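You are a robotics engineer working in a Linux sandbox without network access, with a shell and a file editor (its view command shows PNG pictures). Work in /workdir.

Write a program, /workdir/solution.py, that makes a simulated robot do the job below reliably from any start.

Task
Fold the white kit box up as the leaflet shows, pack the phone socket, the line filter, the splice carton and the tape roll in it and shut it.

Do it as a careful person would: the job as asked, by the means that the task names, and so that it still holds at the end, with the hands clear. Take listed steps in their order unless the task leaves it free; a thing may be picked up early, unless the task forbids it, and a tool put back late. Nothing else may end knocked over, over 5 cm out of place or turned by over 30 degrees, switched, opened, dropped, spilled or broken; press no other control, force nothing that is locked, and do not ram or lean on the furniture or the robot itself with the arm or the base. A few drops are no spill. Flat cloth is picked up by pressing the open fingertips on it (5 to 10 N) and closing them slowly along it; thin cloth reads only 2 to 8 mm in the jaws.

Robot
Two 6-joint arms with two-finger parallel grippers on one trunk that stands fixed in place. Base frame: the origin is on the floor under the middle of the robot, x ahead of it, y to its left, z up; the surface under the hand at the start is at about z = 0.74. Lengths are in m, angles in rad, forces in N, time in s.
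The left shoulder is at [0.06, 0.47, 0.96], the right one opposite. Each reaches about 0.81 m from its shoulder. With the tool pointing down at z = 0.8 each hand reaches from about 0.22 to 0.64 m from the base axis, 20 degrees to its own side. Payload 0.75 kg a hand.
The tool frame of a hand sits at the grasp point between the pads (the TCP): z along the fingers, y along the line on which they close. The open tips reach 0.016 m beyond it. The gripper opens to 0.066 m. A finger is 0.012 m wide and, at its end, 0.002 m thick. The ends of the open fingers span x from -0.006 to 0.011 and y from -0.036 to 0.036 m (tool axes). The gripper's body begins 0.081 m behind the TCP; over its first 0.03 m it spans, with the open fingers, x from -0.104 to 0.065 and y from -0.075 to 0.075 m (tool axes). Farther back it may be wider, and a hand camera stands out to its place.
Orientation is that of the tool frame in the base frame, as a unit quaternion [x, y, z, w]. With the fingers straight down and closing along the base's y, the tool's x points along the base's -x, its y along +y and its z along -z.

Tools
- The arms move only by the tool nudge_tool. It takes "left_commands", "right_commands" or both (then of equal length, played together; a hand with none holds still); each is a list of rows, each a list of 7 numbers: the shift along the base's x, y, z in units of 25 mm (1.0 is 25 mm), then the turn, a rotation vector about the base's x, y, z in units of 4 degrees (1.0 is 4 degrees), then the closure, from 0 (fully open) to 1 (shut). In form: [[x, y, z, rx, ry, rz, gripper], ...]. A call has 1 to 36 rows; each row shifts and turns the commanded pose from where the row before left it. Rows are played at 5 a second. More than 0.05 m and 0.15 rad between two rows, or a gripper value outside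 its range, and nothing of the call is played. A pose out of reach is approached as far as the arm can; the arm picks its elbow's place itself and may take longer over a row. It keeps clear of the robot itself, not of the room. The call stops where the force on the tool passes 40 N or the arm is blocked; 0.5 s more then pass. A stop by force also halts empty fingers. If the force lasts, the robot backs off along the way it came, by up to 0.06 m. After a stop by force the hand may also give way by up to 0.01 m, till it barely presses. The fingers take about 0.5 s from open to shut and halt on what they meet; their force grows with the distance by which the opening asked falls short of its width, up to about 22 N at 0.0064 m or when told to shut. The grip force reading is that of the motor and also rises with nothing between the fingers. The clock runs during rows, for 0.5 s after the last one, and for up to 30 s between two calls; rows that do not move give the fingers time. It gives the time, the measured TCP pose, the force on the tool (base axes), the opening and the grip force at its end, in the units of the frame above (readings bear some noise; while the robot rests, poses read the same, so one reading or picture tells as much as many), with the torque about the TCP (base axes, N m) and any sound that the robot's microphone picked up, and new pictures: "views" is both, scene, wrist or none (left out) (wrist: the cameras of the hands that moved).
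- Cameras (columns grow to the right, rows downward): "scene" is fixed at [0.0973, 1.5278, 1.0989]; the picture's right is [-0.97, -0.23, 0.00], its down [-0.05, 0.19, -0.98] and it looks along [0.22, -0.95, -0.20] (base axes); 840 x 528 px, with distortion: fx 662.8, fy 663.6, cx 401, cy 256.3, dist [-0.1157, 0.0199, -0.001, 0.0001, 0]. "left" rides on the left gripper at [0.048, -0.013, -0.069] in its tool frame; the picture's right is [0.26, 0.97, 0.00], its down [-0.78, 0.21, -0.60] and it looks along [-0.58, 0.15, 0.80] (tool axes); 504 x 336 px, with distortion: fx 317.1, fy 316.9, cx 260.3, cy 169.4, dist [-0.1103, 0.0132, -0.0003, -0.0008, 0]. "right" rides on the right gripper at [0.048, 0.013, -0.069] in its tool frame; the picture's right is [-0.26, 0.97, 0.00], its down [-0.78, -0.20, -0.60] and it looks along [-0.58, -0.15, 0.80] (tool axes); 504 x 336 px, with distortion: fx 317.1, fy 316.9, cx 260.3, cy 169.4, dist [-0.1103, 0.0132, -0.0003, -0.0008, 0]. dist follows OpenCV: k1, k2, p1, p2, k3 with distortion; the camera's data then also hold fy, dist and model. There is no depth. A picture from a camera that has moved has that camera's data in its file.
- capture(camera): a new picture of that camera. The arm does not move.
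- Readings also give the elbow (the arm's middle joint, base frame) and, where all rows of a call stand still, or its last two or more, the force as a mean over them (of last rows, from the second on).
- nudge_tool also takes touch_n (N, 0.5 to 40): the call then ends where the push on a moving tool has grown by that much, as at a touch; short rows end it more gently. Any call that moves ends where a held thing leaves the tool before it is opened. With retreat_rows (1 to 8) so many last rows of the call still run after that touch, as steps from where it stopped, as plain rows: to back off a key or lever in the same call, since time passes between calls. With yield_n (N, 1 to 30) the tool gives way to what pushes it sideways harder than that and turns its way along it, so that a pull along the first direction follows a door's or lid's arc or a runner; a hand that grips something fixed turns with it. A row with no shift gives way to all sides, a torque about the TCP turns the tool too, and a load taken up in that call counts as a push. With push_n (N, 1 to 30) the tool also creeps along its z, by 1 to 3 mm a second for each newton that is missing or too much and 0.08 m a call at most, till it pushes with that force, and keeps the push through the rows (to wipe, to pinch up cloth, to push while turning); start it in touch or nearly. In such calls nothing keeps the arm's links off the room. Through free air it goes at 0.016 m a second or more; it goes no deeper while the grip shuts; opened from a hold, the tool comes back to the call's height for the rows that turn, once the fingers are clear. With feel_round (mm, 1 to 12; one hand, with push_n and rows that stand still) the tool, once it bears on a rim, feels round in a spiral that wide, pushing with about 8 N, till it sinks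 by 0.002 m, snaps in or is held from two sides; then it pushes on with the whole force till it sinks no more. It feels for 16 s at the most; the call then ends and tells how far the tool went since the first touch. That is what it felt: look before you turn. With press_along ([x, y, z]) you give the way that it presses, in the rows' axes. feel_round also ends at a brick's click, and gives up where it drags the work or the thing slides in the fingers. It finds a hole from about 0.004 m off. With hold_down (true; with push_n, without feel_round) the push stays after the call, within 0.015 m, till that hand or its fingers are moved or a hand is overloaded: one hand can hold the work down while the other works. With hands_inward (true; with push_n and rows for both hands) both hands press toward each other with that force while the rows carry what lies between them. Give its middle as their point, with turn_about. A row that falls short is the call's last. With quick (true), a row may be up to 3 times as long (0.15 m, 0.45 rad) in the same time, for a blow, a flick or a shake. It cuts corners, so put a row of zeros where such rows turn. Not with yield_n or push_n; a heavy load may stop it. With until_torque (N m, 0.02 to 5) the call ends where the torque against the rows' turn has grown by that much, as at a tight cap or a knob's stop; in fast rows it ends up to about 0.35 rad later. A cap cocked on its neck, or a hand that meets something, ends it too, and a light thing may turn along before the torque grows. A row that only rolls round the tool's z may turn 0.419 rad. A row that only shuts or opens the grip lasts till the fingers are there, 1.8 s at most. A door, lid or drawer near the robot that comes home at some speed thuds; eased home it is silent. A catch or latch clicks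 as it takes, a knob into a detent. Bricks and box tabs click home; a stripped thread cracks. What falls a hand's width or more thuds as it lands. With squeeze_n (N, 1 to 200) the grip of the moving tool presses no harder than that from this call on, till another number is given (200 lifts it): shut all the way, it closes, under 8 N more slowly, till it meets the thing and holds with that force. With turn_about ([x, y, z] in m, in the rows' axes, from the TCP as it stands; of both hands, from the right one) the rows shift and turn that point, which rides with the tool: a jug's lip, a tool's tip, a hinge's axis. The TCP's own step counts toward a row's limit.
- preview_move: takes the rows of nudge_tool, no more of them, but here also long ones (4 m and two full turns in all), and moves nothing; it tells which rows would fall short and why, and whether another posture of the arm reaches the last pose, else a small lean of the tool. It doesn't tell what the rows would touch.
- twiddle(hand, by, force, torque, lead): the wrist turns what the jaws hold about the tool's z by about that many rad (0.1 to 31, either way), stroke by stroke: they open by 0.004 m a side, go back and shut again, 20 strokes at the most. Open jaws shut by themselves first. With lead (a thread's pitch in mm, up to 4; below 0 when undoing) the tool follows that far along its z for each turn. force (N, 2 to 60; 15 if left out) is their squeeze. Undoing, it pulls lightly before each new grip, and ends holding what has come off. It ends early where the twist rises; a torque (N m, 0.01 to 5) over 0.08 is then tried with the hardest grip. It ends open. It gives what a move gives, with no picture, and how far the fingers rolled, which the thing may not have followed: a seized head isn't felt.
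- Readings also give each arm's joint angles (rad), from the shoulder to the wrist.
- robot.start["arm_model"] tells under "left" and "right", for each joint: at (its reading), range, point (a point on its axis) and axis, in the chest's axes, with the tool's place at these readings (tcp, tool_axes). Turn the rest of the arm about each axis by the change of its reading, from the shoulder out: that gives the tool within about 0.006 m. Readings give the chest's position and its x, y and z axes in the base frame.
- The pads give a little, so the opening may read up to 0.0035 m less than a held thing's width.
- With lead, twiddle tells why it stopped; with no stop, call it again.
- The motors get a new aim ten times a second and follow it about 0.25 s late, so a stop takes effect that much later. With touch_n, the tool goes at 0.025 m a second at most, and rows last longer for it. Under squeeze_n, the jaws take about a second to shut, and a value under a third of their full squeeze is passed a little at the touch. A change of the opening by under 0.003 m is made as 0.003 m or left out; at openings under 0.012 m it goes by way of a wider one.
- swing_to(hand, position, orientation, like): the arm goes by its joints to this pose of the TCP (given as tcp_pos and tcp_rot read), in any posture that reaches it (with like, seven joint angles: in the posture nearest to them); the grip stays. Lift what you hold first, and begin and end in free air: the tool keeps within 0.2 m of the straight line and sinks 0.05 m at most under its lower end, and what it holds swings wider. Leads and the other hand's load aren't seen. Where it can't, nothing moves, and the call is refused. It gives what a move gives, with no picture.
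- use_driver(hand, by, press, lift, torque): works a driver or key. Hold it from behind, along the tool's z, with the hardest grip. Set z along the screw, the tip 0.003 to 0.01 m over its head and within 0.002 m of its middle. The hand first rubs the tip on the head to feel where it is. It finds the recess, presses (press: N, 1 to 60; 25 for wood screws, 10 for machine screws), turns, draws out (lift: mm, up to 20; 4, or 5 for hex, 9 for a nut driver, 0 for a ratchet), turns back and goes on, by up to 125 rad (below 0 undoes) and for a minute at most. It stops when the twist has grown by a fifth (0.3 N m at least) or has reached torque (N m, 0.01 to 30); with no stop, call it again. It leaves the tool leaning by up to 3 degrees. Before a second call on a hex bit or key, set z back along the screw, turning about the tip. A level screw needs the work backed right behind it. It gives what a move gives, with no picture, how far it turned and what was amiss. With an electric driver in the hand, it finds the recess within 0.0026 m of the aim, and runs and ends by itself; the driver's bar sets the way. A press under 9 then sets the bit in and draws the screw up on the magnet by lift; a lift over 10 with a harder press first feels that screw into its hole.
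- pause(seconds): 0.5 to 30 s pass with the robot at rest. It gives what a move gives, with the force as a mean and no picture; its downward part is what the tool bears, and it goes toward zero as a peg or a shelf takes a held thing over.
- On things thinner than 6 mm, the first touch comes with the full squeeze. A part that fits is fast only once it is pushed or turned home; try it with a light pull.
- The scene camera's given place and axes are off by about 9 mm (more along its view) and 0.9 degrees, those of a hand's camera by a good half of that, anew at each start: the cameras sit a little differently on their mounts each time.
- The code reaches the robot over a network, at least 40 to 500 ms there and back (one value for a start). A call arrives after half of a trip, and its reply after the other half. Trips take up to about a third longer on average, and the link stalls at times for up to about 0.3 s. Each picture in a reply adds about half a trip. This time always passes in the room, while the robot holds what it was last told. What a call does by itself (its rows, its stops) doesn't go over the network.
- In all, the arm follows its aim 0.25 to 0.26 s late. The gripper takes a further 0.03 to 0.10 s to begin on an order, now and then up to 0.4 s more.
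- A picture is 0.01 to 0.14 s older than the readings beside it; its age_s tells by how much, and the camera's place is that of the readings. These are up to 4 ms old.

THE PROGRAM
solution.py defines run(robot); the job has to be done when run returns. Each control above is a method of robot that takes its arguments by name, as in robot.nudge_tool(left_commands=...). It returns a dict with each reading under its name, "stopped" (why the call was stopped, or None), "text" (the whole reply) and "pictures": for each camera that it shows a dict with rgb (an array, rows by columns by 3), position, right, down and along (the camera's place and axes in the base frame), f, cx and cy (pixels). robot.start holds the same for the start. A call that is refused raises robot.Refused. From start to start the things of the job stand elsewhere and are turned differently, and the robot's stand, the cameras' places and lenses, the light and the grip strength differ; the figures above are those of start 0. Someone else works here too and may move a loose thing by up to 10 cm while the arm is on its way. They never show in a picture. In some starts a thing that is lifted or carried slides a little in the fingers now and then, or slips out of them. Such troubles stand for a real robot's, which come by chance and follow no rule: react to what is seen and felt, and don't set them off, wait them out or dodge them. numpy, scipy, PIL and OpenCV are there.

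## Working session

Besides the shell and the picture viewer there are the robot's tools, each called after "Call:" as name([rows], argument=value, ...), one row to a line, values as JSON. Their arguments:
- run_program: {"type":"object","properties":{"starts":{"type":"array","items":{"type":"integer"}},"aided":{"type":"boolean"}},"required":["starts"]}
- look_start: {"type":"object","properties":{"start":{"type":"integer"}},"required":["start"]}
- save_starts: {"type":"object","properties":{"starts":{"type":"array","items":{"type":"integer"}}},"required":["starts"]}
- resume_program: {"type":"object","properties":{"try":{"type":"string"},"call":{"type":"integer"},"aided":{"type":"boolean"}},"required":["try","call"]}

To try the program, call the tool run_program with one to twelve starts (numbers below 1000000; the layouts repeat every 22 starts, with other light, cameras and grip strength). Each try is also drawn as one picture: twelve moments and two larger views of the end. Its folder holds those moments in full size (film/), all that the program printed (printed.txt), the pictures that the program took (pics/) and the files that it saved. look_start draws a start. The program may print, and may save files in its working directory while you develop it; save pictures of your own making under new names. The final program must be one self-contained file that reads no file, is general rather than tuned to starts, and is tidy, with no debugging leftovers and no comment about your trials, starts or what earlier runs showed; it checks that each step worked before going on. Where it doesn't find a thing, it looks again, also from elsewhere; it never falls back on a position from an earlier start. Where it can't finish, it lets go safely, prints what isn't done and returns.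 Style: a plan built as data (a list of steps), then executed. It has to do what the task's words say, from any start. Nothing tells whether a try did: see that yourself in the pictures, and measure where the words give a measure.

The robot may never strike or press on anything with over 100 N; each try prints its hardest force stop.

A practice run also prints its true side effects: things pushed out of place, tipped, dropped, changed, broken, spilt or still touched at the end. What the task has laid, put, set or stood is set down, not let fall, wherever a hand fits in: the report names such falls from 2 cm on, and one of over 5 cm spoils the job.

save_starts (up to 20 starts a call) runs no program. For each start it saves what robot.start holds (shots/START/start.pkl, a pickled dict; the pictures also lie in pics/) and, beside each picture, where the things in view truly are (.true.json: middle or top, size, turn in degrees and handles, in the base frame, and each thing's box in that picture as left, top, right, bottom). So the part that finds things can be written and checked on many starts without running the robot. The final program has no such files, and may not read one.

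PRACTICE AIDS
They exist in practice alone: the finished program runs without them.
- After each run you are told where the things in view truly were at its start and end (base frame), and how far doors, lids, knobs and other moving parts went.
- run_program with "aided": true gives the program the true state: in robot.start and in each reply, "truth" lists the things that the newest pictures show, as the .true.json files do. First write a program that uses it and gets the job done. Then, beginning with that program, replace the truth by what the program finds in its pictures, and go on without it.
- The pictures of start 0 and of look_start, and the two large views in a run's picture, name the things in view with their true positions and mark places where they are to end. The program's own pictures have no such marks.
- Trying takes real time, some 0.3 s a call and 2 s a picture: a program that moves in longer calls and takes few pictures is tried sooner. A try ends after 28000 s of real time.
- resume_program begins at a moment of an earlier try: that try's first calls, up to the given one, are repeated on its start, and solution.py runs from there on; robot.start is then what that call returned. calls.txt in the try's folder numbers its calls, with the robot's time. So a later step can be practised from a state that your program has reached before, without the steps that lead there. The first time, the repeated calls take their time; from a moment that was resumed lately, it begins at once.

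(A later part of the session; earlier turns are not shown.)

```bash
cd /workdir && cat src/d_strokes.py src/e_fold.py
```

```text
# ---------------------------------------------------------------- creasing

# Where on its crease each panel is worked (box axes), and how far the panel reaches from there.
CREASES = {"left side": ((-91, 10), 51.9), "right side": ((91, 10), 51.9), "inner wall": ((0, -149), 53.1),
           "left lid wing": ((-87.5, 255), 45.1), "right lid wing": ((87.5, 255), 45.1), "lid flap": ((0, 328.7), 44.7)}
KEPT, ELASTIC = .587, 12.4    # a fold springs back to KEPT * (its largest angle - ELASTIC)
# The places in front of the robot where the arms reach all that they have to.
CREASING_PLACE, FOLDING_PLACE = Box(385, 165, 0), Box(385, 135, 0)

# Ways to hold on to a panel's edge: squeeze, the anchor's press and inward draw, and whether to halt half way.
Manner = namedtuple("Manner", "squeeze press draw halts")
MANNERS = [Manner(6, 20, 2, True), Manner(5, 21, 0, False)]


def rest_after(angle):
    return max(0, KEPT * (angle - ELASTIC))


class Crease:
    """Strokes of one hand that fold a panel up from the bench.

    The inner fingertip, the anchor, holds the card down beside the crease. The outer finger takes
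    the panel's edge, and the hand rolls about the anchor.
    """

    def __init__(self, job, arm, name, rest):
        self.rig, self.arm, self.rest = job.rig, arm, rest
        point, self.length = CREASES[name]
        self.inset = np.interp(rest, [30, 60], [24, 44])
        self.outward = job.box.frame[:3, :3] @ PANELS[name].outward

        def merit(way):
            self.sense, self.pitch, self.top, shift = way
            self.hinge = carry(job.box.frame, np.r_[point, 0] + EY * shift)
            poses = [self.pose(0, 60, 75)] + [self.pose(roll, 50) for roll in np.linspace(0, self.top, 7)]
            room = self.room = arm.room(poses) if clear_of_body(pose(self.outward * (self.inset - 7)) @ self.pose(0, OPEN)) else -1
            spin = abs(arm.joints_for(poses[0])[5] - arm.q[5]) if room > 0 else 0
            return min(room, .28) + 4 * min(room, .08) - .003 * (abs(self.pitch) + spin) - .005 * (self.pitch > 0) - .0004 * shift + .024 * self.top
        tops, shifts = (36,) if name == "inner wall" else (45, 39), (0, 30, 60) if name == "left side" else (0,)
        merit(max(product((1, -1), (0, -12, 12, -20, 20, -28), tops, shifts), key=merit))
        self.press = np.interp(norm((self.hinge - arm.shoulder)[:2]), [250, 450], [11, 14])

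    def anchor_point(self, width):
        return TIP - [TIP_WIDTH / 2 * np.sign(self.pitch), self.sense * (width / 2 + TIP_THICKNESS), 0]

    def pose(self, roll, width, up=0):
        c, s = cosd(roll), sind(roll)
        R = tool_axes(self.outward * s - EZ * c, self.sense * (self.outward * c + EZ * s)) @ turn(EY, self.pitch)
        anchor = self.hinge - self.outward * (self.inset + TIP_THICKNESS) + EZ * (up + .5)
        return pose(anchor - R @ self.anchor_point(width), R)

    def measured_inset(self):
        return (self.hinge - carry(self.arm.true_pose(), self.anchor_point(self.arm.opening))) @ self.outward - TIP_THICKNESS

    def gap(self, inset, angle, roll):
        """The opening at which the outer finger holds the panel at this angle, by its edge or with the tip."""
        depth = self.length * sind(angle - roll) - inset * sind(roll)
        by_edge = inset * cosd(roll) + self.length * cosd(angle - roll) + CARD / 2 * sind(angle - roll) - RECESS * max(depth, 0)
        return max(by_edge, (inset * sind(angle) + CARD) / sind(angle - roll)) if angle - roll > 80 else by_edge

    def move(self, *vias, **options):
        return self.rig.move(self.arm, *vias, **options)

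    def seat(self, inset, roll, width, press):
        self.inset = inset
        self.rig.travel(self.arm, self.pose(0, OPEN, 75), OPEN, squeeze_n=FULL_SQUEEZE)
        self.move(Via(self.pose(roll, width, 4), width), Via())
        self.rig.settle(self.arm, 1.2)
        self.move(Via(self.pose(roll, width), rows=1), Via(force=-EZ * press, rows=2))

    def lift(self, manner):
        """Take the panel by its edge and roll it up. Returns the angle at which it should rest."""
        rest, L = self.rest, self.length
        flat, reach = rest < 4, L * cosd(rest)
        seated = min(OPEN - reach - 3.2, 22)
        width, plant = seated + reach + 3, np.interp(rest, [0, 4, 10], [-1.4, -1, .3])
        force = lambda roll: -EZ * np.interp(roll, [15, 40], [manner.press, self.press]) - self.outward * manner.draw
        self.seat(seated, plant, width, manner.press)
        self.move(Via(self.pose(plant, width - 3), width - 10, force(0), 2), Via(rows=4), squeeze_n=5)
        inset = np.clip(self.arm.opening - reach, 1, seated + 4)
        self.inset = np.clip(self.measured_inset(), seated - 3, seated + 1)
        angle_at = lambda roll: roll + np.degrees(np.arcsin(np.clip(sind(rest) + inset * sind(roll) / L, 0, 1)))
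        rolls = np.r_[0, 1, 2.5, 4.5, 7, 10, 13, 16:self.top - 1:3.5, self.top] if flat else np.r_[2, 5:self.top - 1:4, self.top]
        slack = 0
        width_at = lambda roll: self.gap(inset, angle_at(roll), roll) + slack
        for stage in np.split(rolls, [np.searchsorted(rolls, 23.1)] if flat and manner.halts else []):
            done = self.move(*[Via(self.pose(roll, width_at(roll)), width_at(roll) - 8, force(roll), 1) for roll in stage],
                             squeeze_n=manner.squeeze + (stage[-1] < 25), may_stop=True)
            slack += self.arm.opening - width_at(stage[-1])
            if not done or self.arm.squeeze < 1.5:
                break
        self.release()
        return rest_after(angle_at(self.top))

    def release(self):
        """Ease the anchor, let the panel spring back and rise clear of it."""
        T, width = self.arm.true_pose(), self.arm.opening
        aside = T[:3, 1] * self.sense * (OPEN - width) / 2
        self.move(Via(force=-EZ * 6, rows=1), Via(pose(aside / 2) @ T, width + 1, rows=1), Via(pose(aside) @ T, (width + OPEN) / 2, rows=1),
                  Via(pose(aside + EZ * 3) @ T, OPEN, EZ * 0, 1), pose(aside + EZ * 15 + self.outward * 8) @ T,
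                  self.pose(0, OPEN, 70), squeeze_n=FULL_SQUEEZE)

    def fold(self, goal):
        """Push a panel that stands well up past the upright, the further the further in the anchor fits. Returns as lift does."""
        rest = self.rest
        inset = min(OPEN - self.gap(0, rest, 0) - 7, self.length)
        goal = min(goal, np.interp(inset, [15, 30, 42], [128, 140, 175]))
        assist = np.degrees(np.arcsin(np.clip((sind(44) - sind(rest)) * self.length / inset, sind(2), sind(24))))
        freed = assist + np.degrees(np.arcsin(min(1, sind(rest) + inset * sind(assist) / self.length)))
        roll_at = lambda angle: np.clip(angle - 78, np.interp(angle, [rest, freed, freed + 30], [2, assist, 2]), self.top)
        width_at = lambda angle: self.gap(inset, angle, roll_at(angle))
        angles = [rest]
        for angle in np.arange(rest, goal, .25):
            if width_at(angles[-1]) - width_at(angle) > 2.9 or abs(roll_at(angle) - roll_at(angles[-1])) > 3.9:
                angles.append(angle)
        force = lambda angle: -EZ * np.interp(roll_at(angle), [20, 45], [20, 17]) - self.outward * 2
        at = lambda angle: self.pose(roll_at(angle), width_at(angle))
        self.seat(inset, 2, width_at(rest) + 7, 20)
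        rising = [Via(at(a), width_at(a), force(a), 1) for a in angles + [goal]]
        upright = np.searchsorted(angles, 85)
        done = self.move(Via(at(rest), width_at(rest), force(rest), 3), *rising[1:upright], squeeze_n=8, may_stop=True)
        stuck = not done or self.arm.opening > self.arm.width + 16
        if stuck or not self.move(*rising[upright:], Via(), squeeze_n=FULL_SQUEEZE, may_stop=True):
            self.release()
            return rest
        back = [goal] + [a for a in angles[::-2] if a > 80]
        self.move(*[Via(at(a), width_at(late), -EZ * 10, 1) for late, a in zip(back, back[1:])], Via(rows=1))
        width = min(self.gap(inset, rest_after(goal), 2) + 14, OPEN)
        self.move(Via(self.pose(2, width), width - 4, -EZ * 6, 3), Via(self.pose(2, width, 4), width, EZ * 0, 1), self.pose(0, width, 70))
        return rest_after(goal)


def pitched(arm, lean):
    """Box axes of a tool that closes across the box and leans toward its arm's own side, its camera below."""
    return leaning(arm.side * EX, 0, -lean)


def corner(point, R, side):
    """The pose that puts the fingertips' lower (1) or upper (-1) corners at this point."""
    return placed(np.asarray(point, float) - R[:, 0] * side * TIP_WIDTH / 2, R)


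@contextmanager
def holding(job, arm, point, lean, force, width=40):
    """Hold the box down with both fingertips while the other hand works; then take both hands off."""
    rig, T = job.rig, job.box.frame @ corner(point, pitched(arm, lean), 1)
    up = pose(EZ * (100 - point[2]))
    job.park(job.other(arm))
    rig.travel(arm, up @ T, width, squeeze_n=FULL_SQUEEZE)
    job.touch()
    rig.move(arm, pose(EZ * 4) @ T, Via())
    rig.settle(arm)
    rig.move(arm, Via(T, rows=1), Via(force=-EZ * force, rows=3))
    yield job.other(arm)
    job.park(job.other(arm))
    rig.move(arm, Via(force=EZ * 0, rows=2), up @ arm.true_pose(arm.aim))


def drag_nearer(job):
    """Press the fingertips on the blank's floor and draw it a little toward the creasing place."""
    arm, point = job.left, [-40, 70, .5]
    goal = job.box.toward(CREASING_PLACE, 1)
    way = carry(goal.frame, point) - carry(job.box.frame, point)
    shift = way * min(1, 60 / (norm(way) + 1))
    lean = arm.easiest((10, 25, 35, 0), lambda lean: [job.box.frame @ corner(point, pitched(arm, lean), 1)])
    with holding(job, arm, point, lean, 11):
        job.rig.move(arm, Via(force=shift / 15 - EZ * 11, rows=1), pose(shift) @ arm.true_pose(arm.aim), Via(rows=2), step=12)
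        job.box = job.box.but(*shift[:2] * .85)


def slide_box(job, goal):
    """Pinch the standing left side and slide the box to its goal."""
    rig, arm, box, grip = job.rig, job.left, job.box, [-94, 0, 18]
    frames = [box.toward(goal, share).frame for share in np.linspace(0, 1, 7)]
    hands = [f(leaning(EX, 0, pitch)) for pitch in (0, 12, -12, 24, -24, 36, -36) for f in (np.array, flipped)]
    hold = placed(grip, arm.easiest(hands, lambda R: [frame @ placed(grip, R) for frame in frames[::3]]))
    rig.travel(arm, pose(EZ * 70) @ box.frame @ hold, 60, squeeze_n=FULL_SQUEEZE)
    job.touch()
    rig.move(arm, box.frame @ hold, Via())
    rig.move(arm, Via(width=0, rows=4), Via(rows=2))
    job.box = box.toward(goal, 1)
    rig.move(arm, *[pose(EZ * 2) @ frame @ hold for frame in frames], goal.frame @ hold, Via(), step=12, spin=.05)
    rig.settle(arm)
    rig.move(arm, Via(width=56, rows=4), pose(EZ * 70) @ goal.frame @ hold)


def bring_to(job, place, within=(10, 10, 3)):
    job.look()
    if (np.abs([job.box.x - place.x, job.box.y - place.y, job.box.yaw - place.yaw]) < within).all():
        return True
    slide_box(job, place)


def crease(job, name, enough, over, place=CREASING_PLACE):
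    """Work a panel with the left hand till it rests at this angle, at this place or wherever the blank lies. A fold goes no further than over."""
    panels = ["wall top"] if name == "inner wall" else [name]
    rest = job.angle(*panels)
    if rest >= enough:
        return True
    if not place or bring_to(job, place, (22, 22, 7)):
        stroke = Crease(job, job.left, name, max(rest, 0))
        if not place and stroke.room < .2 - .02 * job.attempt:
            return drag_nearer(job)
        job.touch(*panels)
        if rest >= 37 and name.endswith("side"):
            job.touch(*family(name)[1:], between=(-40, 8))
        job.assume({panels[0]: stroke.lift(MANNERS[job.attempt % 2]) if rest < 37 else stroke.fold(over)})


# ---------------------------------------------------------------- folding

def in_reach(job):
    """Whether the box lies where both hands reach it; if not, it is slid back there."""
    return bring_to(job, FOLDING_PLACE, (22, 22, 7))


def holding_floor(job, x=0):
    return holding(job, job.left, [x, 55, .5], 35, 16)


def holding_front_wall(job):
    return holding(job, job.right, [0, -90.5, 52], 45, 12, 56)


def fold_ear(job, arm, side, end):
    """One finger sweeps the ear round. A back ear is then pressed against its side wall, so that it stays in."""
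    rig, frame, ear = job.rig, job.box.frame, f"{side} {end} ear"
    s, e, height = -SIDE[side], (1 if end == "back" else -1), 30
    slant = height / np.tan(np.radians(job.box.angles[f"{side} side"]))

    def at(R, inward, beyond, width, up=0):
        tips = [s * (91 + slant - inward + width / 2), e * (92.1 + beyond), height + up]
        return Via(frame @ placed(tips, R), width)
    splay = 30 * np.tan(np.radians(max(0, -job.box.angles[ear])))
    sweep = [(-24 - splay, 26, 8), (8, 32, 40), (26, 22, 52), (36, 2, 52), (36, -16, 52), (30, -28, 46)]
    ways = [(22, 8), (32, 8), (40, 8), (42, 12), (48, 16)]
    hand = lambda lean, roll: leaning(arm.side * EX, roll * s * arm.side, -lean)
    lean, roll = arm.easiest(ways, lambda way: [at(hand(*way), *point).pose for point in sweep])
    R, gap = hand(lean, roll), 7 + .35 * roll
    rig.travel(arm, at(R, *sweep[0], 60).pose, 8, squeeze_n=FULL_SQUEEZE)
    job.touch(ear, between=(-40, 104))
    rig.move(arm, at(R, *sweep[0]), Via())
    rig.move(arm, *[at(R, *point) for point in sweep[1:]], step=9)
    if end == "back":
        rig.move(arm, at(R, slant + gap - 2, -28, gap)._replace(rows=6), Via(rows=2), at(R, *sweep[-1])._replace(rows=4))
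    rig.move(arm, at(R, 36, -10, 52), at(R, 36, 22, 52), at(R, 36, 22, 52, 60), step=14)
    job.assume({ear: 90, f"{side} side": 91} if end == "back" else {ear: 70})


def front_ear_in(job, side):
    """The left hand holds the floor so near the side wall that one finger keeps the wall from tipping inward."""
    if job.angle(f"{side} front ear") > 55:
        return True
    if not in_reach(job):
        return False
    wall_top = 91 + 52 * cosd(min(job.angle(f"{side} side") + 1, 86))
    with holding_floor(job, (46 - wall_top) * SIDE[side]) as arm:
        fold_ear(job, arm, side, "front")


def back_ears_in(job):
    sides = [side for side in ("right", "left") if job.angle(f"{side} back ear") < 80]
    if not sides:
        return True
    if not in_reach(job):
        return False
    with holding_front_wall(job) as arm:
        for side in sides:
            fold_ear(job, arm, side, "back")


def across_front(job, arm, x, path):
    """Waypoints in front of the box from (roll, opening, y, z of the outer fingertip), with the hand turned as suits the arm."""
    def vias(way):
        result = []
        for roll, width, y, z in path:
            R = leaning(EY, roll, way[0] * np.interp(roll, [10, 42], [1, 0]))
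            tips = np.array([x, y, z]) + R[:, 1] * width / 2
            result.append(Via(job.box.frame @ placed(tips, flipped(R) if way[1] else R), width))
        return result
    ways = [(pitch, flip) for pitch in (0, -12, -20, -28) for flip in (False, True)]
    return vias(arm.easiest(ways, lambda way: [via.pose for via in vias(way)]))


def scoop(job, arm, path):
    """Slide a finger under the inner wall's raised edge, then follow this path there and back."""
    rig = job.rig
    above, before, *stroke = across_front(job, arm, 0, [(36, 34, -213, 70), (36, 34, -213, 4.4), (36, 34, -213, 2.4),
                                                        (36, 34, -192, 2.4), (36, 34, -183, 11), *path, (36, 60, -215, 50)])
    rig.travel(arm, above.pose, above.width, squeeze_n=FULL_SQUEEZE)
    job.touch("front wall", "wall top", between=(-4, 86))
    rig.move(arm, before, Via())
    rig.settle(arm)
    rig.move(arm, *stroke[:3], step=6)
    rig.move(arm, *stroke[3:-3], Via(), step=9)
    rig.move(arm, *stroke[-3:])


def front_wall_up(job):
    if job.angle("front wall") > 14:
        return True
    if in_reach(job) and crease(job, "inner wall", 5, 0, FOLDING_PLACE):
        with holding_floor(job) as arm:
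            scoop(job, arm, [(36, 50, -165, 24), (36, 62, -145, 48), (36, 66, -123, 62), (36, 66, -145, 50), (36, 66, -185, 46)])
            job.assume({"front wall": 26})


def inner_wall_creased(job):
    """With the front wall pinned down, the inner wall is bent over. Pushed near its foot, it bends at the first of its two creases."""
    if job.angle("wall top") > 45:
        return True
    if not in_reach(job):
        return False
    with holding(job, job.left, [0, -113, .5], 50, 18, 8) as arm:
        scoop(job, arm, [(44, 44, -170, 8), (46, 46, -158, 10), (46, 46, -152, 17), (46, 44, -145, 24), (47, 40, -136, 28),
                         (48, 36, -127, 26), (44, 50, -160, 34), (40, 60, -200, 42)])
        job.assume({"front wall": 9, "wall top": 60})


def roll_inner_wall(job, arm):
    """The outer finger raises the front wall and backs it; the inner one rocks the inner wall over the ears and down."""
    rig = job.rig
    stages = dict(
        above=[(45, 66, -205, 45)],
        under=[(45, 66, -175, 12), (45, 66, -158, 3.5), (45, 66, -138, 3.5), (45, 66, -132, 12)],
        rise=[(46, 66, -128, 27), (52, 66, -119, 36), (58, 66, -106, 39)],
        upright=[(60, 66, -92, 41)],
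        narrow=[(60, 46, -92, 41)],
        level=[(40, 45, -93, 41), (26, 41, -94, 40), (12, 35, -95.5, 40)],
        ease=[(30, 42, -96, 40), (58, 48, -96, 40), (58, 66, -97, 40), (58, 66, -105, 39)],
        down=[(10, 33, -96, 33), (8, 26, -96, 24), (4, 23, -96, 13), (0, 22, -97, 7)],
        home=[(0, 4, -94.5, 7)],
        off=[(0, 30, -107, 30), (0, 30, -107, 85)])
    vias = iter(across_front(job, arm, -10, sum(stages.values(), [])))
    stages = {name: [next(vias) for _ in path] for name, path in stages.items()}
    rig.travel(arm, stages["above"][0].pose, OPEN, squeeze_n=FULL_SQUEEZE)
    job.touch("front wall", "wall top", between=(-4, 180))
    job.assume({"front wall": 50, "wall top": 75})
    for name in ("left side", "right side", "left front ear", "right front ear"):
        job.touch(name, between=(68, 92))
        job.assume({name: 80})
    for rock in range(6):
        for name in (["ease"] if rock else ["under", "rise"]) + ["upright", "narrow", "level"]:
            rig.move(arm, *stages[name], Via(), step=7, spin=.07)
        if rock and arm.miss()[2] < 7.5:
            break
    rig.move(arm, *stages["down"][:2], Via(), step=7, spin=.07)
    if arm.miss()[2] > 22:
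        raise Trouble("the inner wall sits on the ears")
    rig.move(arm, *stages["down"][2:], Via(), step=7, spin=.07)
    if arm.miss()[2] < 15:
        click_tabs(job, arm, stages["home"][0].pose)
    rig.move(arm, Via(force=EZ * 0, rows=2), Via(width=30, rows=2), *stages["off"], squeeze_n=FULL_SQUEEZE)


def click_tabs(job, arm, low):
    """Pinch the double wall shut at its foot, ease the tabs into their slots, then grip it at the top and press them home."""
    rig, across = job.rig, job.box.frame[:3, 0]
    loosen = lambda: Via(width=12, force=EZ * 0, rows=2)
    for x in (0, 45, -30):
        at = pose(across * x) @ low
        moves = [([Via(at, 0, rows=5), Via(rows=3), loosen(), Via(rows=2)], FULL_SQUEEZE),
                 ([Via(width=0, rows=3), Via(rows=5), Via(force=-EZ * 12, rows=2), Via(rows=3)], 6),
                 ([loosen(), pose(EZ * 36) @ at, Via(width=0, rows=3), Via(rows=2), Via(force=-EZ * 14, rows=2), Via(rows=3)], FULL_SQUEEZE),
                 ([Via(force=-EZ * 24, rows=2), Via(rows=3)], FULL_SQUEEZE)]
        if x:
            rig.move(arm, loosen(), pose(EZ * 36) @ at, at)
        for vias, squeeze in moves:
            rig.move(arm, *vias, squeeze_n=squeeze)
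            if rig.clicks >= 2:
                return


def inner_wall_rolled(job):
    if job.rig.clicks >= 2:
        job.unsure = {}
        job.assume({**ROLLED, "left side": 89.5, "right side": 89.5})
        return True
    if in_reach(job):
        with holding_floor(job) as arm:
            roll_inner_wall(job, arm)


def lid_rise(box):
    """The angle at which the lid's far end stands over the back wall's foot."""
    return box.angles["back wall"] + .78 * box.angles["lid"]


def back_wall_up(job):
    """Pinch a wing and take the lid up till the back wall stands. Let go, the wall stays a little raised."""
    if job.angle("back wall") > 12 and lid_rise(job.box) > 8:
        return True
    if not in_reach(job):
        return False
    rig, box = job.rig, job.box
    with holding_front_wall(job) as arm:
        def at(wall, lid, up=0):
            T = box.but(angles={"back wall": wall, "lid": lid}).placements()["lid"]
            lean = np.interp(wall + lid, [0, 20, 100], [8, 8, -48])
            return placed(carry(T, [-87.5, 212, 26 + up]), box.frame[:3, :3] @ pitched(arm, lean))
        resting = box.angles["back wall"], box.angles["lid"]
        rig.travel(arm, at(*resting, 70), 40, squeeze_n=FULL_SQUEEZE)
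        job.touch("back wall", between=(-2, 70))
        job.touch("lid", between=(-20, 30))
        rig.move(arm, at(*resting), Via(), Via(width=12, rows=3))
        rig.move(arm, Via(width=0, rows=3), Via(rows=5), squeeze_n=6)
        rising = [at(wall, np.interp(wall, [0, 20, 90], [0, 10, 16])) for wall in range(14, 85, 10)]
        rig.move(arm, *rising, Via(), step=14)
        rig.move(arm, *rising[:0:-1], at(24, 0), Via(), step=14)
        rig.move(arm, Via(width=40, rows=3), at(24, 0, 65), squeeze_n=FULL_SQUEEZE)
        job.assume({"back wall": 19})


def on_outside(box, panel, along, lid, flap=0):
    """A point on the lid's or the flap's outer face (box axes) when the back wall stands, and the face's inward normal."""
    T = inv(box.frame) @ box.but(angles={"back wall": 90, "lid": lid, "lid flap": flap}).placements()[panel]
    return carry(T, [0, PANELS[panel].hinge + along, -CARD]), T[:3, 2]


def lid_shut(job):
    """The left hand raises the lid, lowers it with one finger and backs the box with the other. The right tucks the flap in."""
    if job.angle("back wall", "lid") > 150 and job.box.points()[:, 2].max() < CARD_TOP + 59:
        return True
    if not in_reach(job):
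        return False
    rig, box, arm, helper = job.rig, job.box, job.left, job.right
    rest, R = min(lid_rise(box), 70), pitched(helper, 45)
    arc = lambda radius, angle: ([0, 94.6 + radius * cosd(angle), max(radius * sind(angle), 6)], 48, 4)
    on_lid = lambda along, lid, roll, width: (on_outside(box, "lid", along, lid)[0], roll, width)
    backing = lambda dy, dz=0: box.frame @ corner([0, -96.1 + dy, 38 + dz], R, -1)

    def hooked(lid):
        point = on_outside(box, "lid", 62, lid)[0]
        return point, np.degrees(np.arctan2(point[2] - 43, 96.2 - point[1])), np.hypot(point[2] - 43, 96.2 - point[1]) - 1

    def behind(way, point, roll, width):
        hand = leaning(-EY, roll, way[0])
        tips = np.array(point) - hand[:, 1] * (width / 2 + 1) + EZ * abs(sind(way[0])) * TIP_WIDTH / 2
        return Via(box.frame @ placed(tips, flipped(hand) if way[1] else hand), min(width, OPEN))

    def on_flap(along, lid, flap):
        point, normal = on_outside(box, "lid flap", along, lid, flap)
        return box.frame @ corner(point, R, np.clip(10 * R[:, 0] @ normal, -1, 1))
    raising = [arc(300, rest + 12), arc(275, rest - 8), arc(215, rest - 7),
               *[arc(np.interp(a, [20, 84], [208, 188]), a) for a in np.linspace(rest, 85, 8)],
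               ([0, 104, 88], 48, 10), ([0, 96, 60], 48, 20)]
    lowering = [on_lid(8, 4, 48, 24), on_lid(24, 17, 48, 40), on_lid(28, 32, 46, 54), on_lid(34, 46, 44, 64),
                on_lid(48, 54, 42, 66), hooked(61), hooked(70)]
    ways = [(pitch, flip) for pitch in (0, 12, -12, 20, -20) for flip in (False, True)]
    way = arm.easiest(ways, lambda way: [behind(way, *point).pose for point in raising + lowering + [hooked(92)]])
    rig.travel(arm, behind(way, *raising[0]).pose, 4, squeeze_n=FULL_SQUEEZE)
    rig.travel(helper, backing(-25, 60), 56, squeeze_n=FULL_SQUEEZE)
    job.touch("back wall", "lid")
    rig.move(helper, backing(-15), backing(0), Via())
    rig.move(arm, *[behind(way, *point) for point in raising[1:-2]])
    rig.move(arm, *[behind(way, *point) for point in raising[-2:]], step=14)
    rig.move(arm, *[behind(way, *point) for point in lowering], Via(), step=7)
    rig.settle(arm)
    inward = box.frame[:3, 1] * 2
    rig.move(helper, backing(-38, 10), backing(-40, 70), on_flap(31, 70, 42), on_flap(31, 70, 55))
    pushing = [Via(on_flap(30, 70, angle), force=inward, rows=2) for angle in (70, 85, 100, 115)]
    rig.play({helper: helper.path(pushing + [Via(rows=2)]), arm: arm.path([Via(force=-inward, rows=4)])})
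    rig.play({arm: arm.path([behind(way, *hooked(81))._replace(rows=6), Via(rows=2)]),
              helper: helper.path([Via(on_flap(24, 78, 110), rows=6)])})
    T = helper.true_pose(helper.aim)
    rig.play({helper: helper.path([Via(pose([0, -15, 6]) @ T, force=EZ * 0, rows=2), pose([0, -80, 60]) @ T]),
              arm: arm.path([Via(force=EZ * 0, rows=2)])})
    rig.move(arm, behind(way, *hooked(91))._replace(rows=5), Via(force=-EZ * 4, rows=2), Via(rows=3))
    T = arm.true_pose(arm.aim)
    rig.move(arm, Via(pose([0, 6, 5]) @ T, force=EZ * 0, rows=2), pose([0, 12, 120]) @ T)
    job.assume({"back wall": 89, "lid": 92, "lid flap": 88})
```

```bash
cd /workdir && cat src/c_setup.py src/f_pack.py src/g_plan.py
```

```text
# ---------------------------------------------------------------- keeping track

# Where to look for the things, in this order (base frame).
LOOKOUTS = [(420, -90), (560, -130), (420, -240), (560, 30), (320, 20), (600, -270), (660, -100), (600, 220), (300, 220), (420, 300),
            (600, 450), (420, 660), (400, 780)]
CLEARLY = .55    # the score from which a thing counts as seen
INSIDE = 82      # how far from the floor's middle a thing may reach, clear of the wings and the flap


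def cells(points):
    """The indices of the grid's cells under these points."""
    index = np.round((np.asarray(points)[..., :2] - GRID[0, 0, :2]) / 3).astype(int)
    return tuple(np.clip(index, 0, np.array(GRID.shape[:2]) - 1).T)


def heights_of(points):
    """How high these points stand over the bench in and beside each cell of the grid."""
    heights = np.zeros(GRID.shape[:2], np.float32)
    np.maximum.at(heights, cells(points), points[:, 2] - BENCH)
    return cv2.dilate(heights, square(3))


def distance_from(mask):
    return 3 * cv2.distanceTransform(np.uint8(~mask), cv2.DIST_L2, 5)


class Job:
    """The robot, its cameras, and what is known of the box, the things and the bench."""

    def __init__(self, robot):
        self.rig = Rig(robot)
        self.left, self.right = self.rig.left, self.rig.right
        self.cameras = {arm: Camera(self.rig, arm) for arm in (self.left, self.right)}
        self.box, self.stirred, self.unsure = None, False, {}
        self.items, self.lost, self.bench_end = {}, {}, np.inf
        self.bare, self.searched = np.zeros((2, *GRID.shape[:2]), bool)
        self.attempt, self.troubles = 0, 0

    def other(self, arm):
        return self.right if arm is self.left else self.left

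    def calibrated(self):
        return [arm for arm, camera in self.cameras.items() if camera.hidden is not None]

    def heights(self, without=None):
        return heights_of(np.concatenate([self.box.points()] + [item.points() for name, item in self.items.items() if name != without]))

    def park(self, arm):
        T = placed([300, 400 * arm.side, 1000], DOWN)
        if arm.adrift or norm((arm.true_pose(arm.aim) - T)[:3, 3]) > 40:
            self.rig.travel(arm, T, squeeze_n=FULL_SQUEEZE)

    def withdraw(self):
        """Ease off, let go, and take both hands up and away."""
        self.stirred = True
        for arm in (self.right, self.left):
            T = arm.true_pose()
            if arm.adrift:
                arm.width = arm.opening
            if carry(T, TIP)[2] < BENCH + 170:
                back = T @ pose(-EZ * 70)
                for via in (Via(T, min(arm.opening + 12 * (arm.squeeze > 3), OPEN), EZ * 0, 3), back, pose(EZ * 60) @ back):
                    with suppress(Trouble):
                        self.rig.move(arm, via, may_stop=True, squeeze_n=FULL_SQUEEZE)
        for arm in (self.right, self.left):
            with suppress(Trouble):
                self.park(arm)

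    def touch(self, *panels, between=(-4, 104)):
        """Note that the box and these panels are about to move."""
        self.stirred = True
        self.unsure.update(dict.fromkeys(panels, between))

    def assume(self, angles):
        self.box = self.box.but(angles=angles)

    def picture_from(self, arm, T):
        self.park(self.other(arm))
        self.rig.travel(arm, T, OPEN, views="wrist", squeeze_n=FULL_SQUEEZE)
        picture = self.cameras[arm].take()
        self.bare |= bare_bench(picture)
        return picture

    def view(self, arm, point, extent, distance, cost, tried=()):
        """A picture of the surroundings of a point, from the pose that costs least with the way to it."""
        camera, floor = self.cameras[arm], max(self.box.points()[:, 2].max(), BENCH + 60) + 60
        options = camera.viewpoints(pose(point), (extent, extent), (distance - 40, distance + 40), floor, 50)
        if not options:
            raise Trouble(f"the {arm.name} camera has no view of {np.round(point)}")
        way = lambda q, start: np.abs((q - start) * [1, 1, 1, .7, .7, .6]).max()
        q = min(options, key=lambda q: cost(camera.pose_at(q)) + .25 * way(q, arm.aim) + sum(way(q, other) < .45 for other in tried))
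        return self.picture_from(arm, arm.true_pose(q))

    def view_box(self, boxes, pictures, distance):
        """One more picture of the box, the one that adds most to these, whichever of the boxes is true."""
        freedoms, last = [Freedom(box, self.unsure) for box in boxes], self.cameras[self.left].last
        known = [sum(free.promise(picture) for picture in pictures) for free in freedoms]
        cost = lambda T: np.mean([free.doubts(had + free.promise(last, T)).sum() for free, had in zip(freedoms, known)])
        placements = boxes[0].placements()
        middles = [carry(placements[name], FACES[name].mean(0)) for name in self.unsure if distance < 400]
        point = np.mean(middles * 2 + [carry(boxes[0].frame, EY * 30)], 0)
        return self.view(self.left, point, 70, distance, cost, [picture.q for picture in pictures])

    def look(self):
        """Find the box and the panels that were touched since the last look, from as many sides as it takes."""
        pictures, boxes, distance = [], [self.box], 290
        for round_ in range(7 * self.stirred):
            pictures = pictures[-2:] + [self.view_box(boxes, pictures[-2:], distance)]
            standing = {name: (angle - 9, angle + 9) for name, angle in self.box.angles.items() if angle > 30 and name not in ROLLED}
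            fit = locate_box(pictures, self.box, {**standing, **self.unsure} if round_ > 2 else self.unsure)
            surprising = any(abs(fit.box.angles[name] - self.box.angles[name]) > 25 for name in self.unsure)
            if fit.share > .86 - .04 * round_ and fit.doubt < 1.1 + .4 * round_ and (round_ or not surprising):
                self.box, self.unsure, self.stirred = fit.box, {}, False
                return
            distance = 290 if fit.share > .6 else 420
            if fit.share > .6:
                self.box = Box(fit.box.x, fit.box.y, fit.box.yaw, self.box.angles)
            boxes = [self.box] + [fit.box] * int(fit.share > .6)
        if self.stirred:
            raise Trouble("the box is not to be made out")

    def angle(self, *panels):
        """How far these panels are folded in all, after a new look if one is due."""
        self.look()
        return sum(self.box.angles[name] for name in panels)

    def note_item(self, picture, name):
        item, score = find_item(picture, name, self.items.get(name))
        if score > CLEARLY:
            self.items[name], self.bench_end = item, min(self.bench_end, item.y)
            self.lost.pop(name, None)
            self.bare |= distance_from(heights_of(item.points()) > 0) < 10
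        return score > CLEARLY

    def survey(self, x, y):
        """Look down at this part of the bench with the nearer camera and note the things there."""
        point = np.array([x, y, BENCH])
        arm = min(self.calibrated(), key=lambda arm: norm(arm.shoulder - point))
        picture = self.view(arm, point, 20, 330, lambda T: 3 * T[2, 2])
        for name in [name for name in SIZES if name not in self.items]:
            self.note_item(picture, name)
        pixels = picture.project(GRID + EZ * BENCH)
        self.searched |= distance_from(~picture.shows(pixels) | (sample(picture.fingers, pixels) > 0)) > 30

    def lose(self, name, point):
        """Note that a thing is no longer known to be anywhere, but may be near this point."""
        self.items.pop(name, None)
        self.lost[name] = point[:2]

    def packed(self, name):
        return name in self.items and (np.abs(carry(inv(self.box.frame), self.items[name].points())[:, :2]) < INSIDE + 4).all()

    def find(self, name):
        """The thing where it was last seen or put; if that isn't known, look for it all over the bench."""
        near = [self.lost[name] + offset for offset in ([0, 0], [50, -50], [-40, 50])] if name in self.lost else []
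        for x, y in near + LOOKOUTS + [(self.box.x, self.box.y)]:
            if name not in self.items:
                with suppress(Trouble):
                    self.survey(x, y)
        if name not in self.items:
            raise Trouble(f"the {name} is not to be seen")
        return self.items[name]


def find_blank(job):
    """Look down from high up, and from other places if need be, till the blank's outline fits."""
    camera = job.cameras[job.left]
    for x, y, distance in [(420, 230, 470), (420, 120, 430), (420, 350, 430), (470, 230, 400)]:
        T = camera.aim([x, y, CARD_TOP], distance, turn(EY, 12) @ turn(EZ, -15) @ DOWN)
        job.rig.travel(job.left, T, OPEN, views="wrist")
        picture = camera.take()
        guesses = [search_box([picture], Box(x, y - 60, yaw), 204, 20, 12) for yaw in (-40, 0, 40, 80)]
        box = max(guesses, key=lambda guess: guess[1])[0]
        if camera.add_view(picture, box, 24):
            return camera.adjust(box, True)
    raise Trouble("the blank is not to be seen")


def calibrate(job, hand, views):
    """Calibrate an arm and its camera on the blank. The left one finds the blank and so sets the frame for both."""
    rig, arm = job.rig, job.rig.arms[hand]
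    camera, sets_frame = job.cameras[arm], arm is job.left
    camera.forget()
    if not sets_frame:
        job.look()
    job.park(job.other(arm))
    box = find_blank(job) if sets_frame else job.box
    for q in camera.plan_views(box, views):
        rig.travel(arm, arm.true_pose(q), OPEN, views="wrist")
        if camera.add_view(camera.take(), box, 60 if len(camera.views) < 4 else 18):
            box = camera.adjust(box, sets_frame)
    if len(camera.views) < views * .6:
        raise Trouble(f"the {hand} camera saw the blank too seldom")
    camera.find_fingers()
    job.box = box = camera.adjust(box, sets_frame)
    for picture, _, _ in camera.views:
        picture.pose = camera.pose_at(picture.q)
        job.bare |= bare_bench(picture)
    job.bare |= heights_of(box.points()) > 0
    job.touch()
    job.look()
    return norm((job.box.frame - box.frame)[:3, 3]) < 5


# ---------------------------------------------------------------- moving the things

# Where each thing goes in the box, and where the right hand puts things down for the left (box axes).
SLOTS = {"phone socket": (26, -48), "line filter": (-45, -31), "splice carton": (42, 27), "tape roll": (-36, 31)}
HANDOVER = (-45, -160)

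# A way to move a thing: the tool's pose where it takes it, the thing as it lies in the jaws, their span, and its goal.
Transfer = namedtuple("Transfer", "pose item span goal")


def hand_points(width):
    """Points on the fingers and just ahead of the camera and the gripper's body, in tool axes."""
    fingers = [(x, s * (width / 2 + y), TIP[2] - d) for s in (1, -1) for d in range(0, 72, 4)
               for x in (-1.6 - .37 * d, TIP[0], 8.1 + .2 * d) for y in (RECESS * d, TIP_THICKNESS + .44 * d)]
    camera = [(x, y, -60) for x in (35, 50, 65) for y in range(-30, 31, 10)]
    return np.array(fingers + camera + [(x, y, -75) for x in range(-104, 66, 13) for y in range(-75, 76, 15)], float)


def headroom(heights, points):
    return (points[:, 2] - BENCH - heights[cells(points)]).min()


def within_reach(arm, T):
    """Whether the arm gets there and a little higher."""
    return clear_of_body(T) and arm.room([T, pose(EZ * 45) @ T]) > .045


def grasps(arm, item, heights, tilt):
    """The ways in which the hand can take a thing, the plainest first: the tool's pose, the thing in the jaws, their span."""
    quarters = {0: 0, 90: 0 if item.length == item.width else 150} if item.length < OPEN - 4 else {0: 0}
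    leeway = 10 if item.width > 50 else 24
    turns = [(q + skew, cost + 2 * abs(skew), item.length if q else item.width) for q, cost in quarters.items()
             for skew in ([0] if cost else np.linspace(-leeway, leeway, 7))]
    turns = [(a, 0, item.width) for a in range(0, 180, 15)] if item.round else turns
    ways = product(turns, (0, 8, -8), [pitch for pitch in (0, -12, 12, -24, 24, -34, -45) if abs(pitch) <= tilt], (0, 180))
    for (angle, _, span), roll, pitch, flip in sorted(ways, key=lambda way: way[0][1] + 4 * abs(way[1]) + abs(way[2])):
        held = Item(item.name, item.x, item.y, item.yaw + (angle if item.round else (angle + 45) % 90 - 45))
        R = leaning(turn(EZ, item.yaw + angle + flip) @ EY, roll, pitch)
        T = placed([item.x, item.y, BENCH + 5.5 + OPEN / 2 * abs(sind(roll)) + TIP_WIDTH / 2 * abs(sind(pitch))], R)
        if within_reach(arm, T) and headroom(heights, carry(T, hand_points(min(span + 22, OPEN)))) > 2:
            yield T, held, span


def carrying(move, heights):
    """The tool's poses along the way of a transfer, each as low as what lies beneath allows."""
    A, B = move.item, move.goal
    hold, spin = inv(A.frame) @ move.pose, (B.yaw - A.yaw + 180) % 360 - 180
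    shares = np.linspace(0, 1, 2 + int(max(np.hypot(B.x - A.x, B.y - A.y) / 18, abs(spin) / 6)))
    items = [Item(A.name, A.x + (B.x - A.x) * t, A.y + (B.y - A.y) * t, A.yaw + spin * t) for t in shares]
    wide, hand = cv2.dilate(heights, square(13)), hand_points(move.span)
    lifts = [14 - min(headroom(wide, item.points() - EZ * item.height), headroom(wide, carry(item.frame @ hold, hand))) for item in items]
    return [pose(EZ * max(lifts[max(k - 1, 0):k + 2])) @ item.frame @ hold for k, item in enumerate(items)]


def plan_transfer(job, arm, item, places, tilt):
    """The plainest way to take a thing to one of these places (x, y, turns), the earlier the better; or None.

    After repeated trouble the plainest grasps come last.
    """
    heights, best = job.heights(without=item.name), (np.inf, None)
    ways, passed = list(islice(grasps(arm, item, heights, tilt), 24)), 2 * max(job.troubles - 1, 0)
    for rank, (T, held, span) in enumerate(ways[passed:] + ways[:passed]):
        hold, hand = inv(held.frame) @ T, hand_points(span + 8)
        for order, (x, y, turns) in enumerate(places):
            if 3 * rank + order >= best[0]:
                break
            for yaw in sorted(turns, key=lambda yaw: -cosd(yaw - held.yaw)):
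                move = Transfer(T, held, span, Item(item.name, x, y, yaw))
                U = move.goal.frame @ hold
                if (within_reach(arm, U) and headroom(heights, carry(U, hand)) > 1 and heights[cells(move.goal.points())].max() < 4
                        and arm.room([T, *carrying(move, heights), U]) > .045):
                    best = (3 * rank + order, move)
                    break
    return best[1]


def places_in_box(job, arm, item):
    """Free places on the box's floor round the thing's own slot; the more attempts have failed, the more."""
    offsets = sorted(product(range(-120, 121, 3), repeat=2), key=norm)
    slots = [slot for slot in np.add(SLOTS[item.name], offsets) if (np.abs(slot) + [item.length / 2, item.width / 2] < INSIDE).all()]
    room = cv2.dilate(job.heights(without=item.name), square(3))
    spots = (Item(item.name, *carry(job.box.frame, [*slot, 0])[:2], job.box.yaw) for slot in slots)
    turns = job.box.yaw + np.arange(0, 360, 15 if item.round else 90 if item.length == item.width else 180)
    free = ((spot.x, spot.y, turns) for spot in spots if room[cells(spot.points())].max() < 4)
    return list(islice(free, 21 * 3 ** (job.attempt // 3)))


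def grid_distance(point):
    return norm(GRID[..., :2] - point[:2], axis=2)


def places_on_bench(allowed, near, job, arm, item):
    """Bare places with room for a hand around them, the nearest first.

    The floor looks much like the bench, so none lies close to the robot or beyond the last thing that was seen on the bench.
    """
    free = (distance_from(~job.bare) > 42) & (distance_from(job.heights(without=item.name) > 0) > 60) & allowed
    free &= (GRID[..., 0] > 335) & (GRID[..., 1] > job.bench_end - 5) & (grid_distance(arm.shoulder) < 660)
    near = item.frame[:2, 3] if near is None else near
    spots = sorted(GRID[::4, ::4][free[::4, ::4]], key=lambda spot: norm(spot[:2] - near) + 4 * max(spot[0] - 470, 0))
    return [(x, y, np.arange(0, 360, 30)) for x, y, _ in spots[:40] + spots[40::8]]


def overlook(job, arm, T):
    """A picture of the thing from just over its grasp or, if the arm cannot lean to get there, from further off."""
    heights, axis = cv2.dilate(job.heights(), square(13)), unit(np.cross(EZ, arm.shoulder - T[:3, 3]))
    for lean in (0, 8, -8, 16, -16, 24):
        U = placed(carry(T, TIP), turn(axis, lean) @ T[:3, :3]) @ pose([20, 0, -90])
        U = pose(EZ * max(0, 30 - headroom(heights, carry(U, hand_points(OPEN))))) @ U
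        if arm.room([U]) > .04:
            return job.picture_from(arm, U)
    return job.view(arm, carry(T, TIP), 10, 270, lambda U: 3 * U[2, 2])


def neighbours(job, item):
    """The other things on the bench that lie near this one, the nearest first."""
    distances = {name: np.hypot(other.x - item.x, other.y - item.y) for name, other in job.items.items()}
    return sorted((name for name in distances if 0 < distances[name] < 130 and not job.packed(name)), key=distances.get)


def transfer(job, arm, name, places_for, tilt=45):
    """Look at a thing from just over it, pick it up and set it down elsewhere. Returns False if the hand has no way to."""
    rig, item = job.rig, job.items[name]
    move = plan_transfer(job, arm, item, places_for(job, arm, item), tilt)
    if not move:
        return False
    picture = overlook(job, arm, move.pose)
    for other in neighbours(job, item):
        job.note_item(picture, other)
    if not job.note_item(picture, name):
        job.lose(name, item.frame[:3, 3])
        raise Trouble(f"the {name} is not where it was")
    item = job.items[name]
    move = plan_transfer(job, arm, item, places_for(job, arm, item), tilt)
    if not move:
        return False
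    holds = lambda: -6 < arm.opening - move.span < 6
    rig.travel(arm, pose(EZ * 45) @ move.pose, min(move.span + 22, OPEN))
    rig.move(arm, pose(EZ * 28) @ move.pose, Via())
    rig.settle(arm, 1.5)
    job.lose(name, item.frame[:3, 3])
    rig.move(arm, move.pose, Via(), step=10)
    if arm.miss()[2] > 7:
        raise Trouble(f"a finger has landed on the {name}")
    rig.move(arm, Via(width=0, rows=4), Via(rows=2))
    if not holds():
        raise Trouble(f"the {name} is not held as planned")
    down = pose(EZ * job.heights()[cells(move.goal.points())].max()) @ move.goal.frame @ inv(move.item.frame) @ move.pose
    arm.bias = np.zeros(6)
    if not rig.move(arm, *carrying(move, job.heights()), Via(), step=18, may_stop=True) or not holds():
        job.lose(name, carry(arm.true_pose(), TIP))
        set_down(job, arm, move)
        raise Trouble(f"the {name} has slipped")
    job.lose(name, move.goal.frame[:3, 3])
    rig.settle(arm, 2)
    if rig.move(arm, down, Via(), step=10, may_stop=True) and holds():
        job.items[name] = move.goal
    rig.move(arm, Via(width=min(move.span + 8, OPEN), rows=3), Via(rows=1), *carrying(move, job.heights())[-1:], step=14)
    return True


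def set_down(job, arm, move):
    """Lower what may still be in the jaws onto what lies beneath, and let it go."""
    T = arm.true_pose()
    if arm.opening > 10:
        foot = carry(T @ inv(move.pose), move.item.points() - EZ * move.item.height)
        job.rig.move(arm, Via(pose(-EZ * max(0, headroom(job.heights(), foot) - 2)) @ T, 0), step=10, may_stop=True)
        job.rig.move(arm, Via(width=min(arm.opening + 10, OPEN), rows=3))


def work_area(job):
    """The distance from where the blank and the fingers that fold it are going to be."""
    flat = [Box(box.x, box.y, box.yaw) for box in (CREASING_PLACE, FOLDING_PLACE)]
    way = [Box(job.box.x, job.box.y, job.box.yaw).toward(CREASING_PLACE, share) for share in (.4, .6, .8)]
    lanes = np.array([np.r_[point, 0] + PANELS[name].outward * (length + d) + np.cross(PANELS[name].outward, EZ) * side
                      for name, (point, length) in CREASES.items() for d in range(0, 45, 3) for side in range(-18, 19, 3)])
    return distance_from(heights_of(np.concatenate([box.points() for box in flat + way] + [carry(box.frame, lanes) for box in flat])) > 0)


def look_round(job):
    """Look at what is still unknown of the work area, till no part of it could hide a thing."""
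    for _ in range(6):
        depth = distance_from(broad(job.bare | (job.heights() > 0), 13) | job.searched | (work_area(job) > 45))
        if depth.max() > 15 and len(job.items) < len(SIZES):
            point = GRID[np.unravel_index(depth.argmax(), depth.shape)]
            job.searched |= grid_distance(point) < 25
            with suppress(Trouble):
                job.survey(*point[:2])


def make_room(job):
    """Put aside the things that lie where the box is to be folded, as far as the calibrated hands can."""
    job.look()
    look_round(job)
    for name in list(job.lost):
        job.find(name)
    distance = work_area(job)
    in_the_way = [name for name, item in job.items.items() if distance[cells(item.points())].min() < 8]
    aside = partial(places_on_bench, distance > 55, None)
    for further in (LOOKOUTS[-1:], LOOKOUTS[-3:-1]) if in_the_way else ():
        for point in further:
            if not job.searched[cells(point)]:
                job.survey(*point)
        if any(transfer(job, arm, name, aside) for name in in_the_way for arm in job.calibrated()[::-1]):
            return False
    return True


def all_found(job):
    """Look for all things anew, as the blank may have taken some along."""
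    for name, item in list(job.items.items()):
        job.lose(name, item.frame[:3, 3])
    return all(job.find(name) for name in SIZES)


def pack(job, name):
    """The left hand packs. What it cannot take as it lies is first put where it can, or is freed of its neighbours."""
    job.look()
    item = job.find(name)
    if job.packed(name):
        return True
    if not transfer(job, job.left, name, places_in_box, 24):
        handy = (grid_distance(job.left.shoulder) < 625) & (grid_distance(item.frame[:, 3]) > 25)
        handover = partial(places_on_bench, handy, carry(job.box.frame, [*HANDOVER, 0])[:2])
        for other, arm in product([name] + neighbours(job, item), (job.right, job.left)):
            if other in job.items and transfer(job, arm, other, handover):
                return False
        job.lose(name, item.frame[:3, 3])


# ---------------------------------------------------------------- the plan

# A step's function checks whether its goal is reached and returns True if so; else it makes one attempt.
Step = namedtuple("Step", "goal work arguments attempts", defaults=((), 5))

PLAN = [
    Step("blank found and left hand calibrated", calibrate, ("left", 13), 3),
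    Step("way clear for the blank", make_room, (), 10),
    Step("left side up", crease, ("left side", 62, 146, None), 14),
    Step("blank in the middle", bring_to, (CREASING_PLACE,)),
    Step("right hand calibrated", calibrate, ("right", 8), 3),
    Step("things found", all_found, (), 2),
    Step("room to fold", make_room, (), 10),
    Step("right side up", crease, ("right side", 75, 152), 16),
    Step("left side upright", crease, ("left side", 75, 152), 8),
    Step("left wing up", crease, ("left lid wing", 84, 174), 16),
    Step("right wing up", crease, ("right lid wing", 84, 174), 16),
    Step("flap up", crease, ("lid flap", 60, 129), 16),
    Step("inner wall's edge raised", crease, ("inner wall", 6.5, 0), 12),
    Step("box in both hands' reach", bring_to, (FOLDING_PLACE,)),
    Step("right front ear in", front_ear_in, ("right",)),
    Step("left front ear in", front_ear_in, ("left",)),
    Step("front wall up", front_wall_up, (), 8),
    Step("inner wall creased", inner_wall_creased),
    Step("inner wall rolled and its tabs home", inner_wall_rolled),
    Step("back ears in", back_ears_in),
    Step("back wall and lid up", back_wall_up),
    *[Step(f"{name} packed", pack, (name,), 12) for name in SIZES],
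    Step("lid shut", lid_shut),
]


def reach(job, step):
    """Work at a step till its own check finds it done. Returns whether it did."""
    job.troubles = 0
    for job.attempt in range(step.attempts):
        try:
            if step.work(job, *step.arguments):
                return True
        except Trouble as trouble:
            print(f"{step.goal}: {trouble}")
            job.troubles += 1
            job.withdraw()
    return False


def run(robot):
    job = Job(robot)
    steps = list(PLAN)
    while steps and reach(job, steps[0]):
        steps.pop(0)
    job.withdraw()
    print("Not done: " + "; ".join(step.goal for step in steps) if steps else "The box is folded, packed and shut.")
```

```bash
cd /workdir && cat o.sh tt.sh tr.py lk.py m.sh; ls runs | tail -14; ls runs/062_start112
```

```text
# compact out.txt: sh o.sh RUN_GLOB [grep -v pattern] [width]
for d in runs/$1*; do echo "== $d"; grep -v "${2:-^zzz}" $d/out.txt | sed -e 's/^  *//; s/  */ /g; s/^look //; s/stopped in row/stop/; s/the held thing left.*/held/' | cut -c1-${3:-110} | awk '/^#/{printf "\n%s: ", $0; next}{printf "%s | ", $0}END{print ""}'; done; date +%T
# compact trace: sh tt.sh RUN grep-pattern [keep-panels regex]
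grep -h "$2" runs/$1/trace.txt | python3 -c "
import sys,re
for l in sys.stdin:
    a,b=l.rstrip().split('|'); a=a.split(); b=b.split(); print(a[0],*a[4:],*[x for x in b if ',' in x or 'tilt' in x or re.match('(${3:-LS|LFE|FW|WT|IW})[-0-9]',x)])"
# truth of an item over calls: python3 tr.py RUN name c0 c1
import pickle,sys,glob,numpy as np
L=pickle.load(open(glob.glob(f'/workdir/runs/{sys.argv[1]}/log.pkl')[0],'rb'))
for k in range(int(sys.argv[3]),int(sys.argv[4])+1):
    n,a,r=L[k]; t=[x for x in r.get('truth',[]) if sys.argv[2] in x['name']]
    print(k,n[:5],r.get('time_s'),[(np.round(np.array(x['centre'])*1000).astype(int).tolist(),x['yaw'],x.get('tilt')) for x in t], *[f"{h[0]}{np.round(np.array(r[h+'_tcp_pos'])*1000).astype(int).tolist()} w{r[h+'_opening']*1000:.0f}" for h in ('left','right') if h+'_commands' in a])
# montage of kept pictures: python3 lk.py RUN call call ...   (draws the true box and the true items)
exec(open('/workdir/ds.py').read())
ES={e['call']:e for e in entries(sys.argv[1])}; ims=[]
for c in map(int,sys.argv[2:]):
    e=ES[c]; p=pic(e); im=np.ascontiguousarray(p.rgb[...,::-1]).copy()
    for n,t in e['items'].items():
        for q in p.project(Item(n,t[0],t[1],t[3]).points()[-40:]):
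            if np.abs(q).max()<1e4: cv2.circle(im,tuple(map(int,q)),1,(255,0,255),-1)
    G=GRID[::4,::4]; b=bare_bench(p)[::4,::4]
    for q in p.project(G[b]+EZ*BENCH): cv2.circle(im,tuple(map(int,q)),1,(255,128,0),-1)
    ims.append(im)
mont(ims,'/workdir/v/a.png',min(3,len(ims)),1,sys.argv[2:])
cd /workdir; cat src/[a-m]_*.py src/z_dev.py "$@" > solution.py; python3 -m py_compile solution.py
061_start2003
061_start2018
062_start111
062_start112
062_start115
062_start116
062_start118
062_start119
062_start120
062_start121
062_start122
062_start123
062_start126
062_start127
calls.txt
film
film.png
first.pkl
log.pkl
looks.pkl
out.txt
pics
printed.txt
solution.py
states.pkl
trace.txt
```

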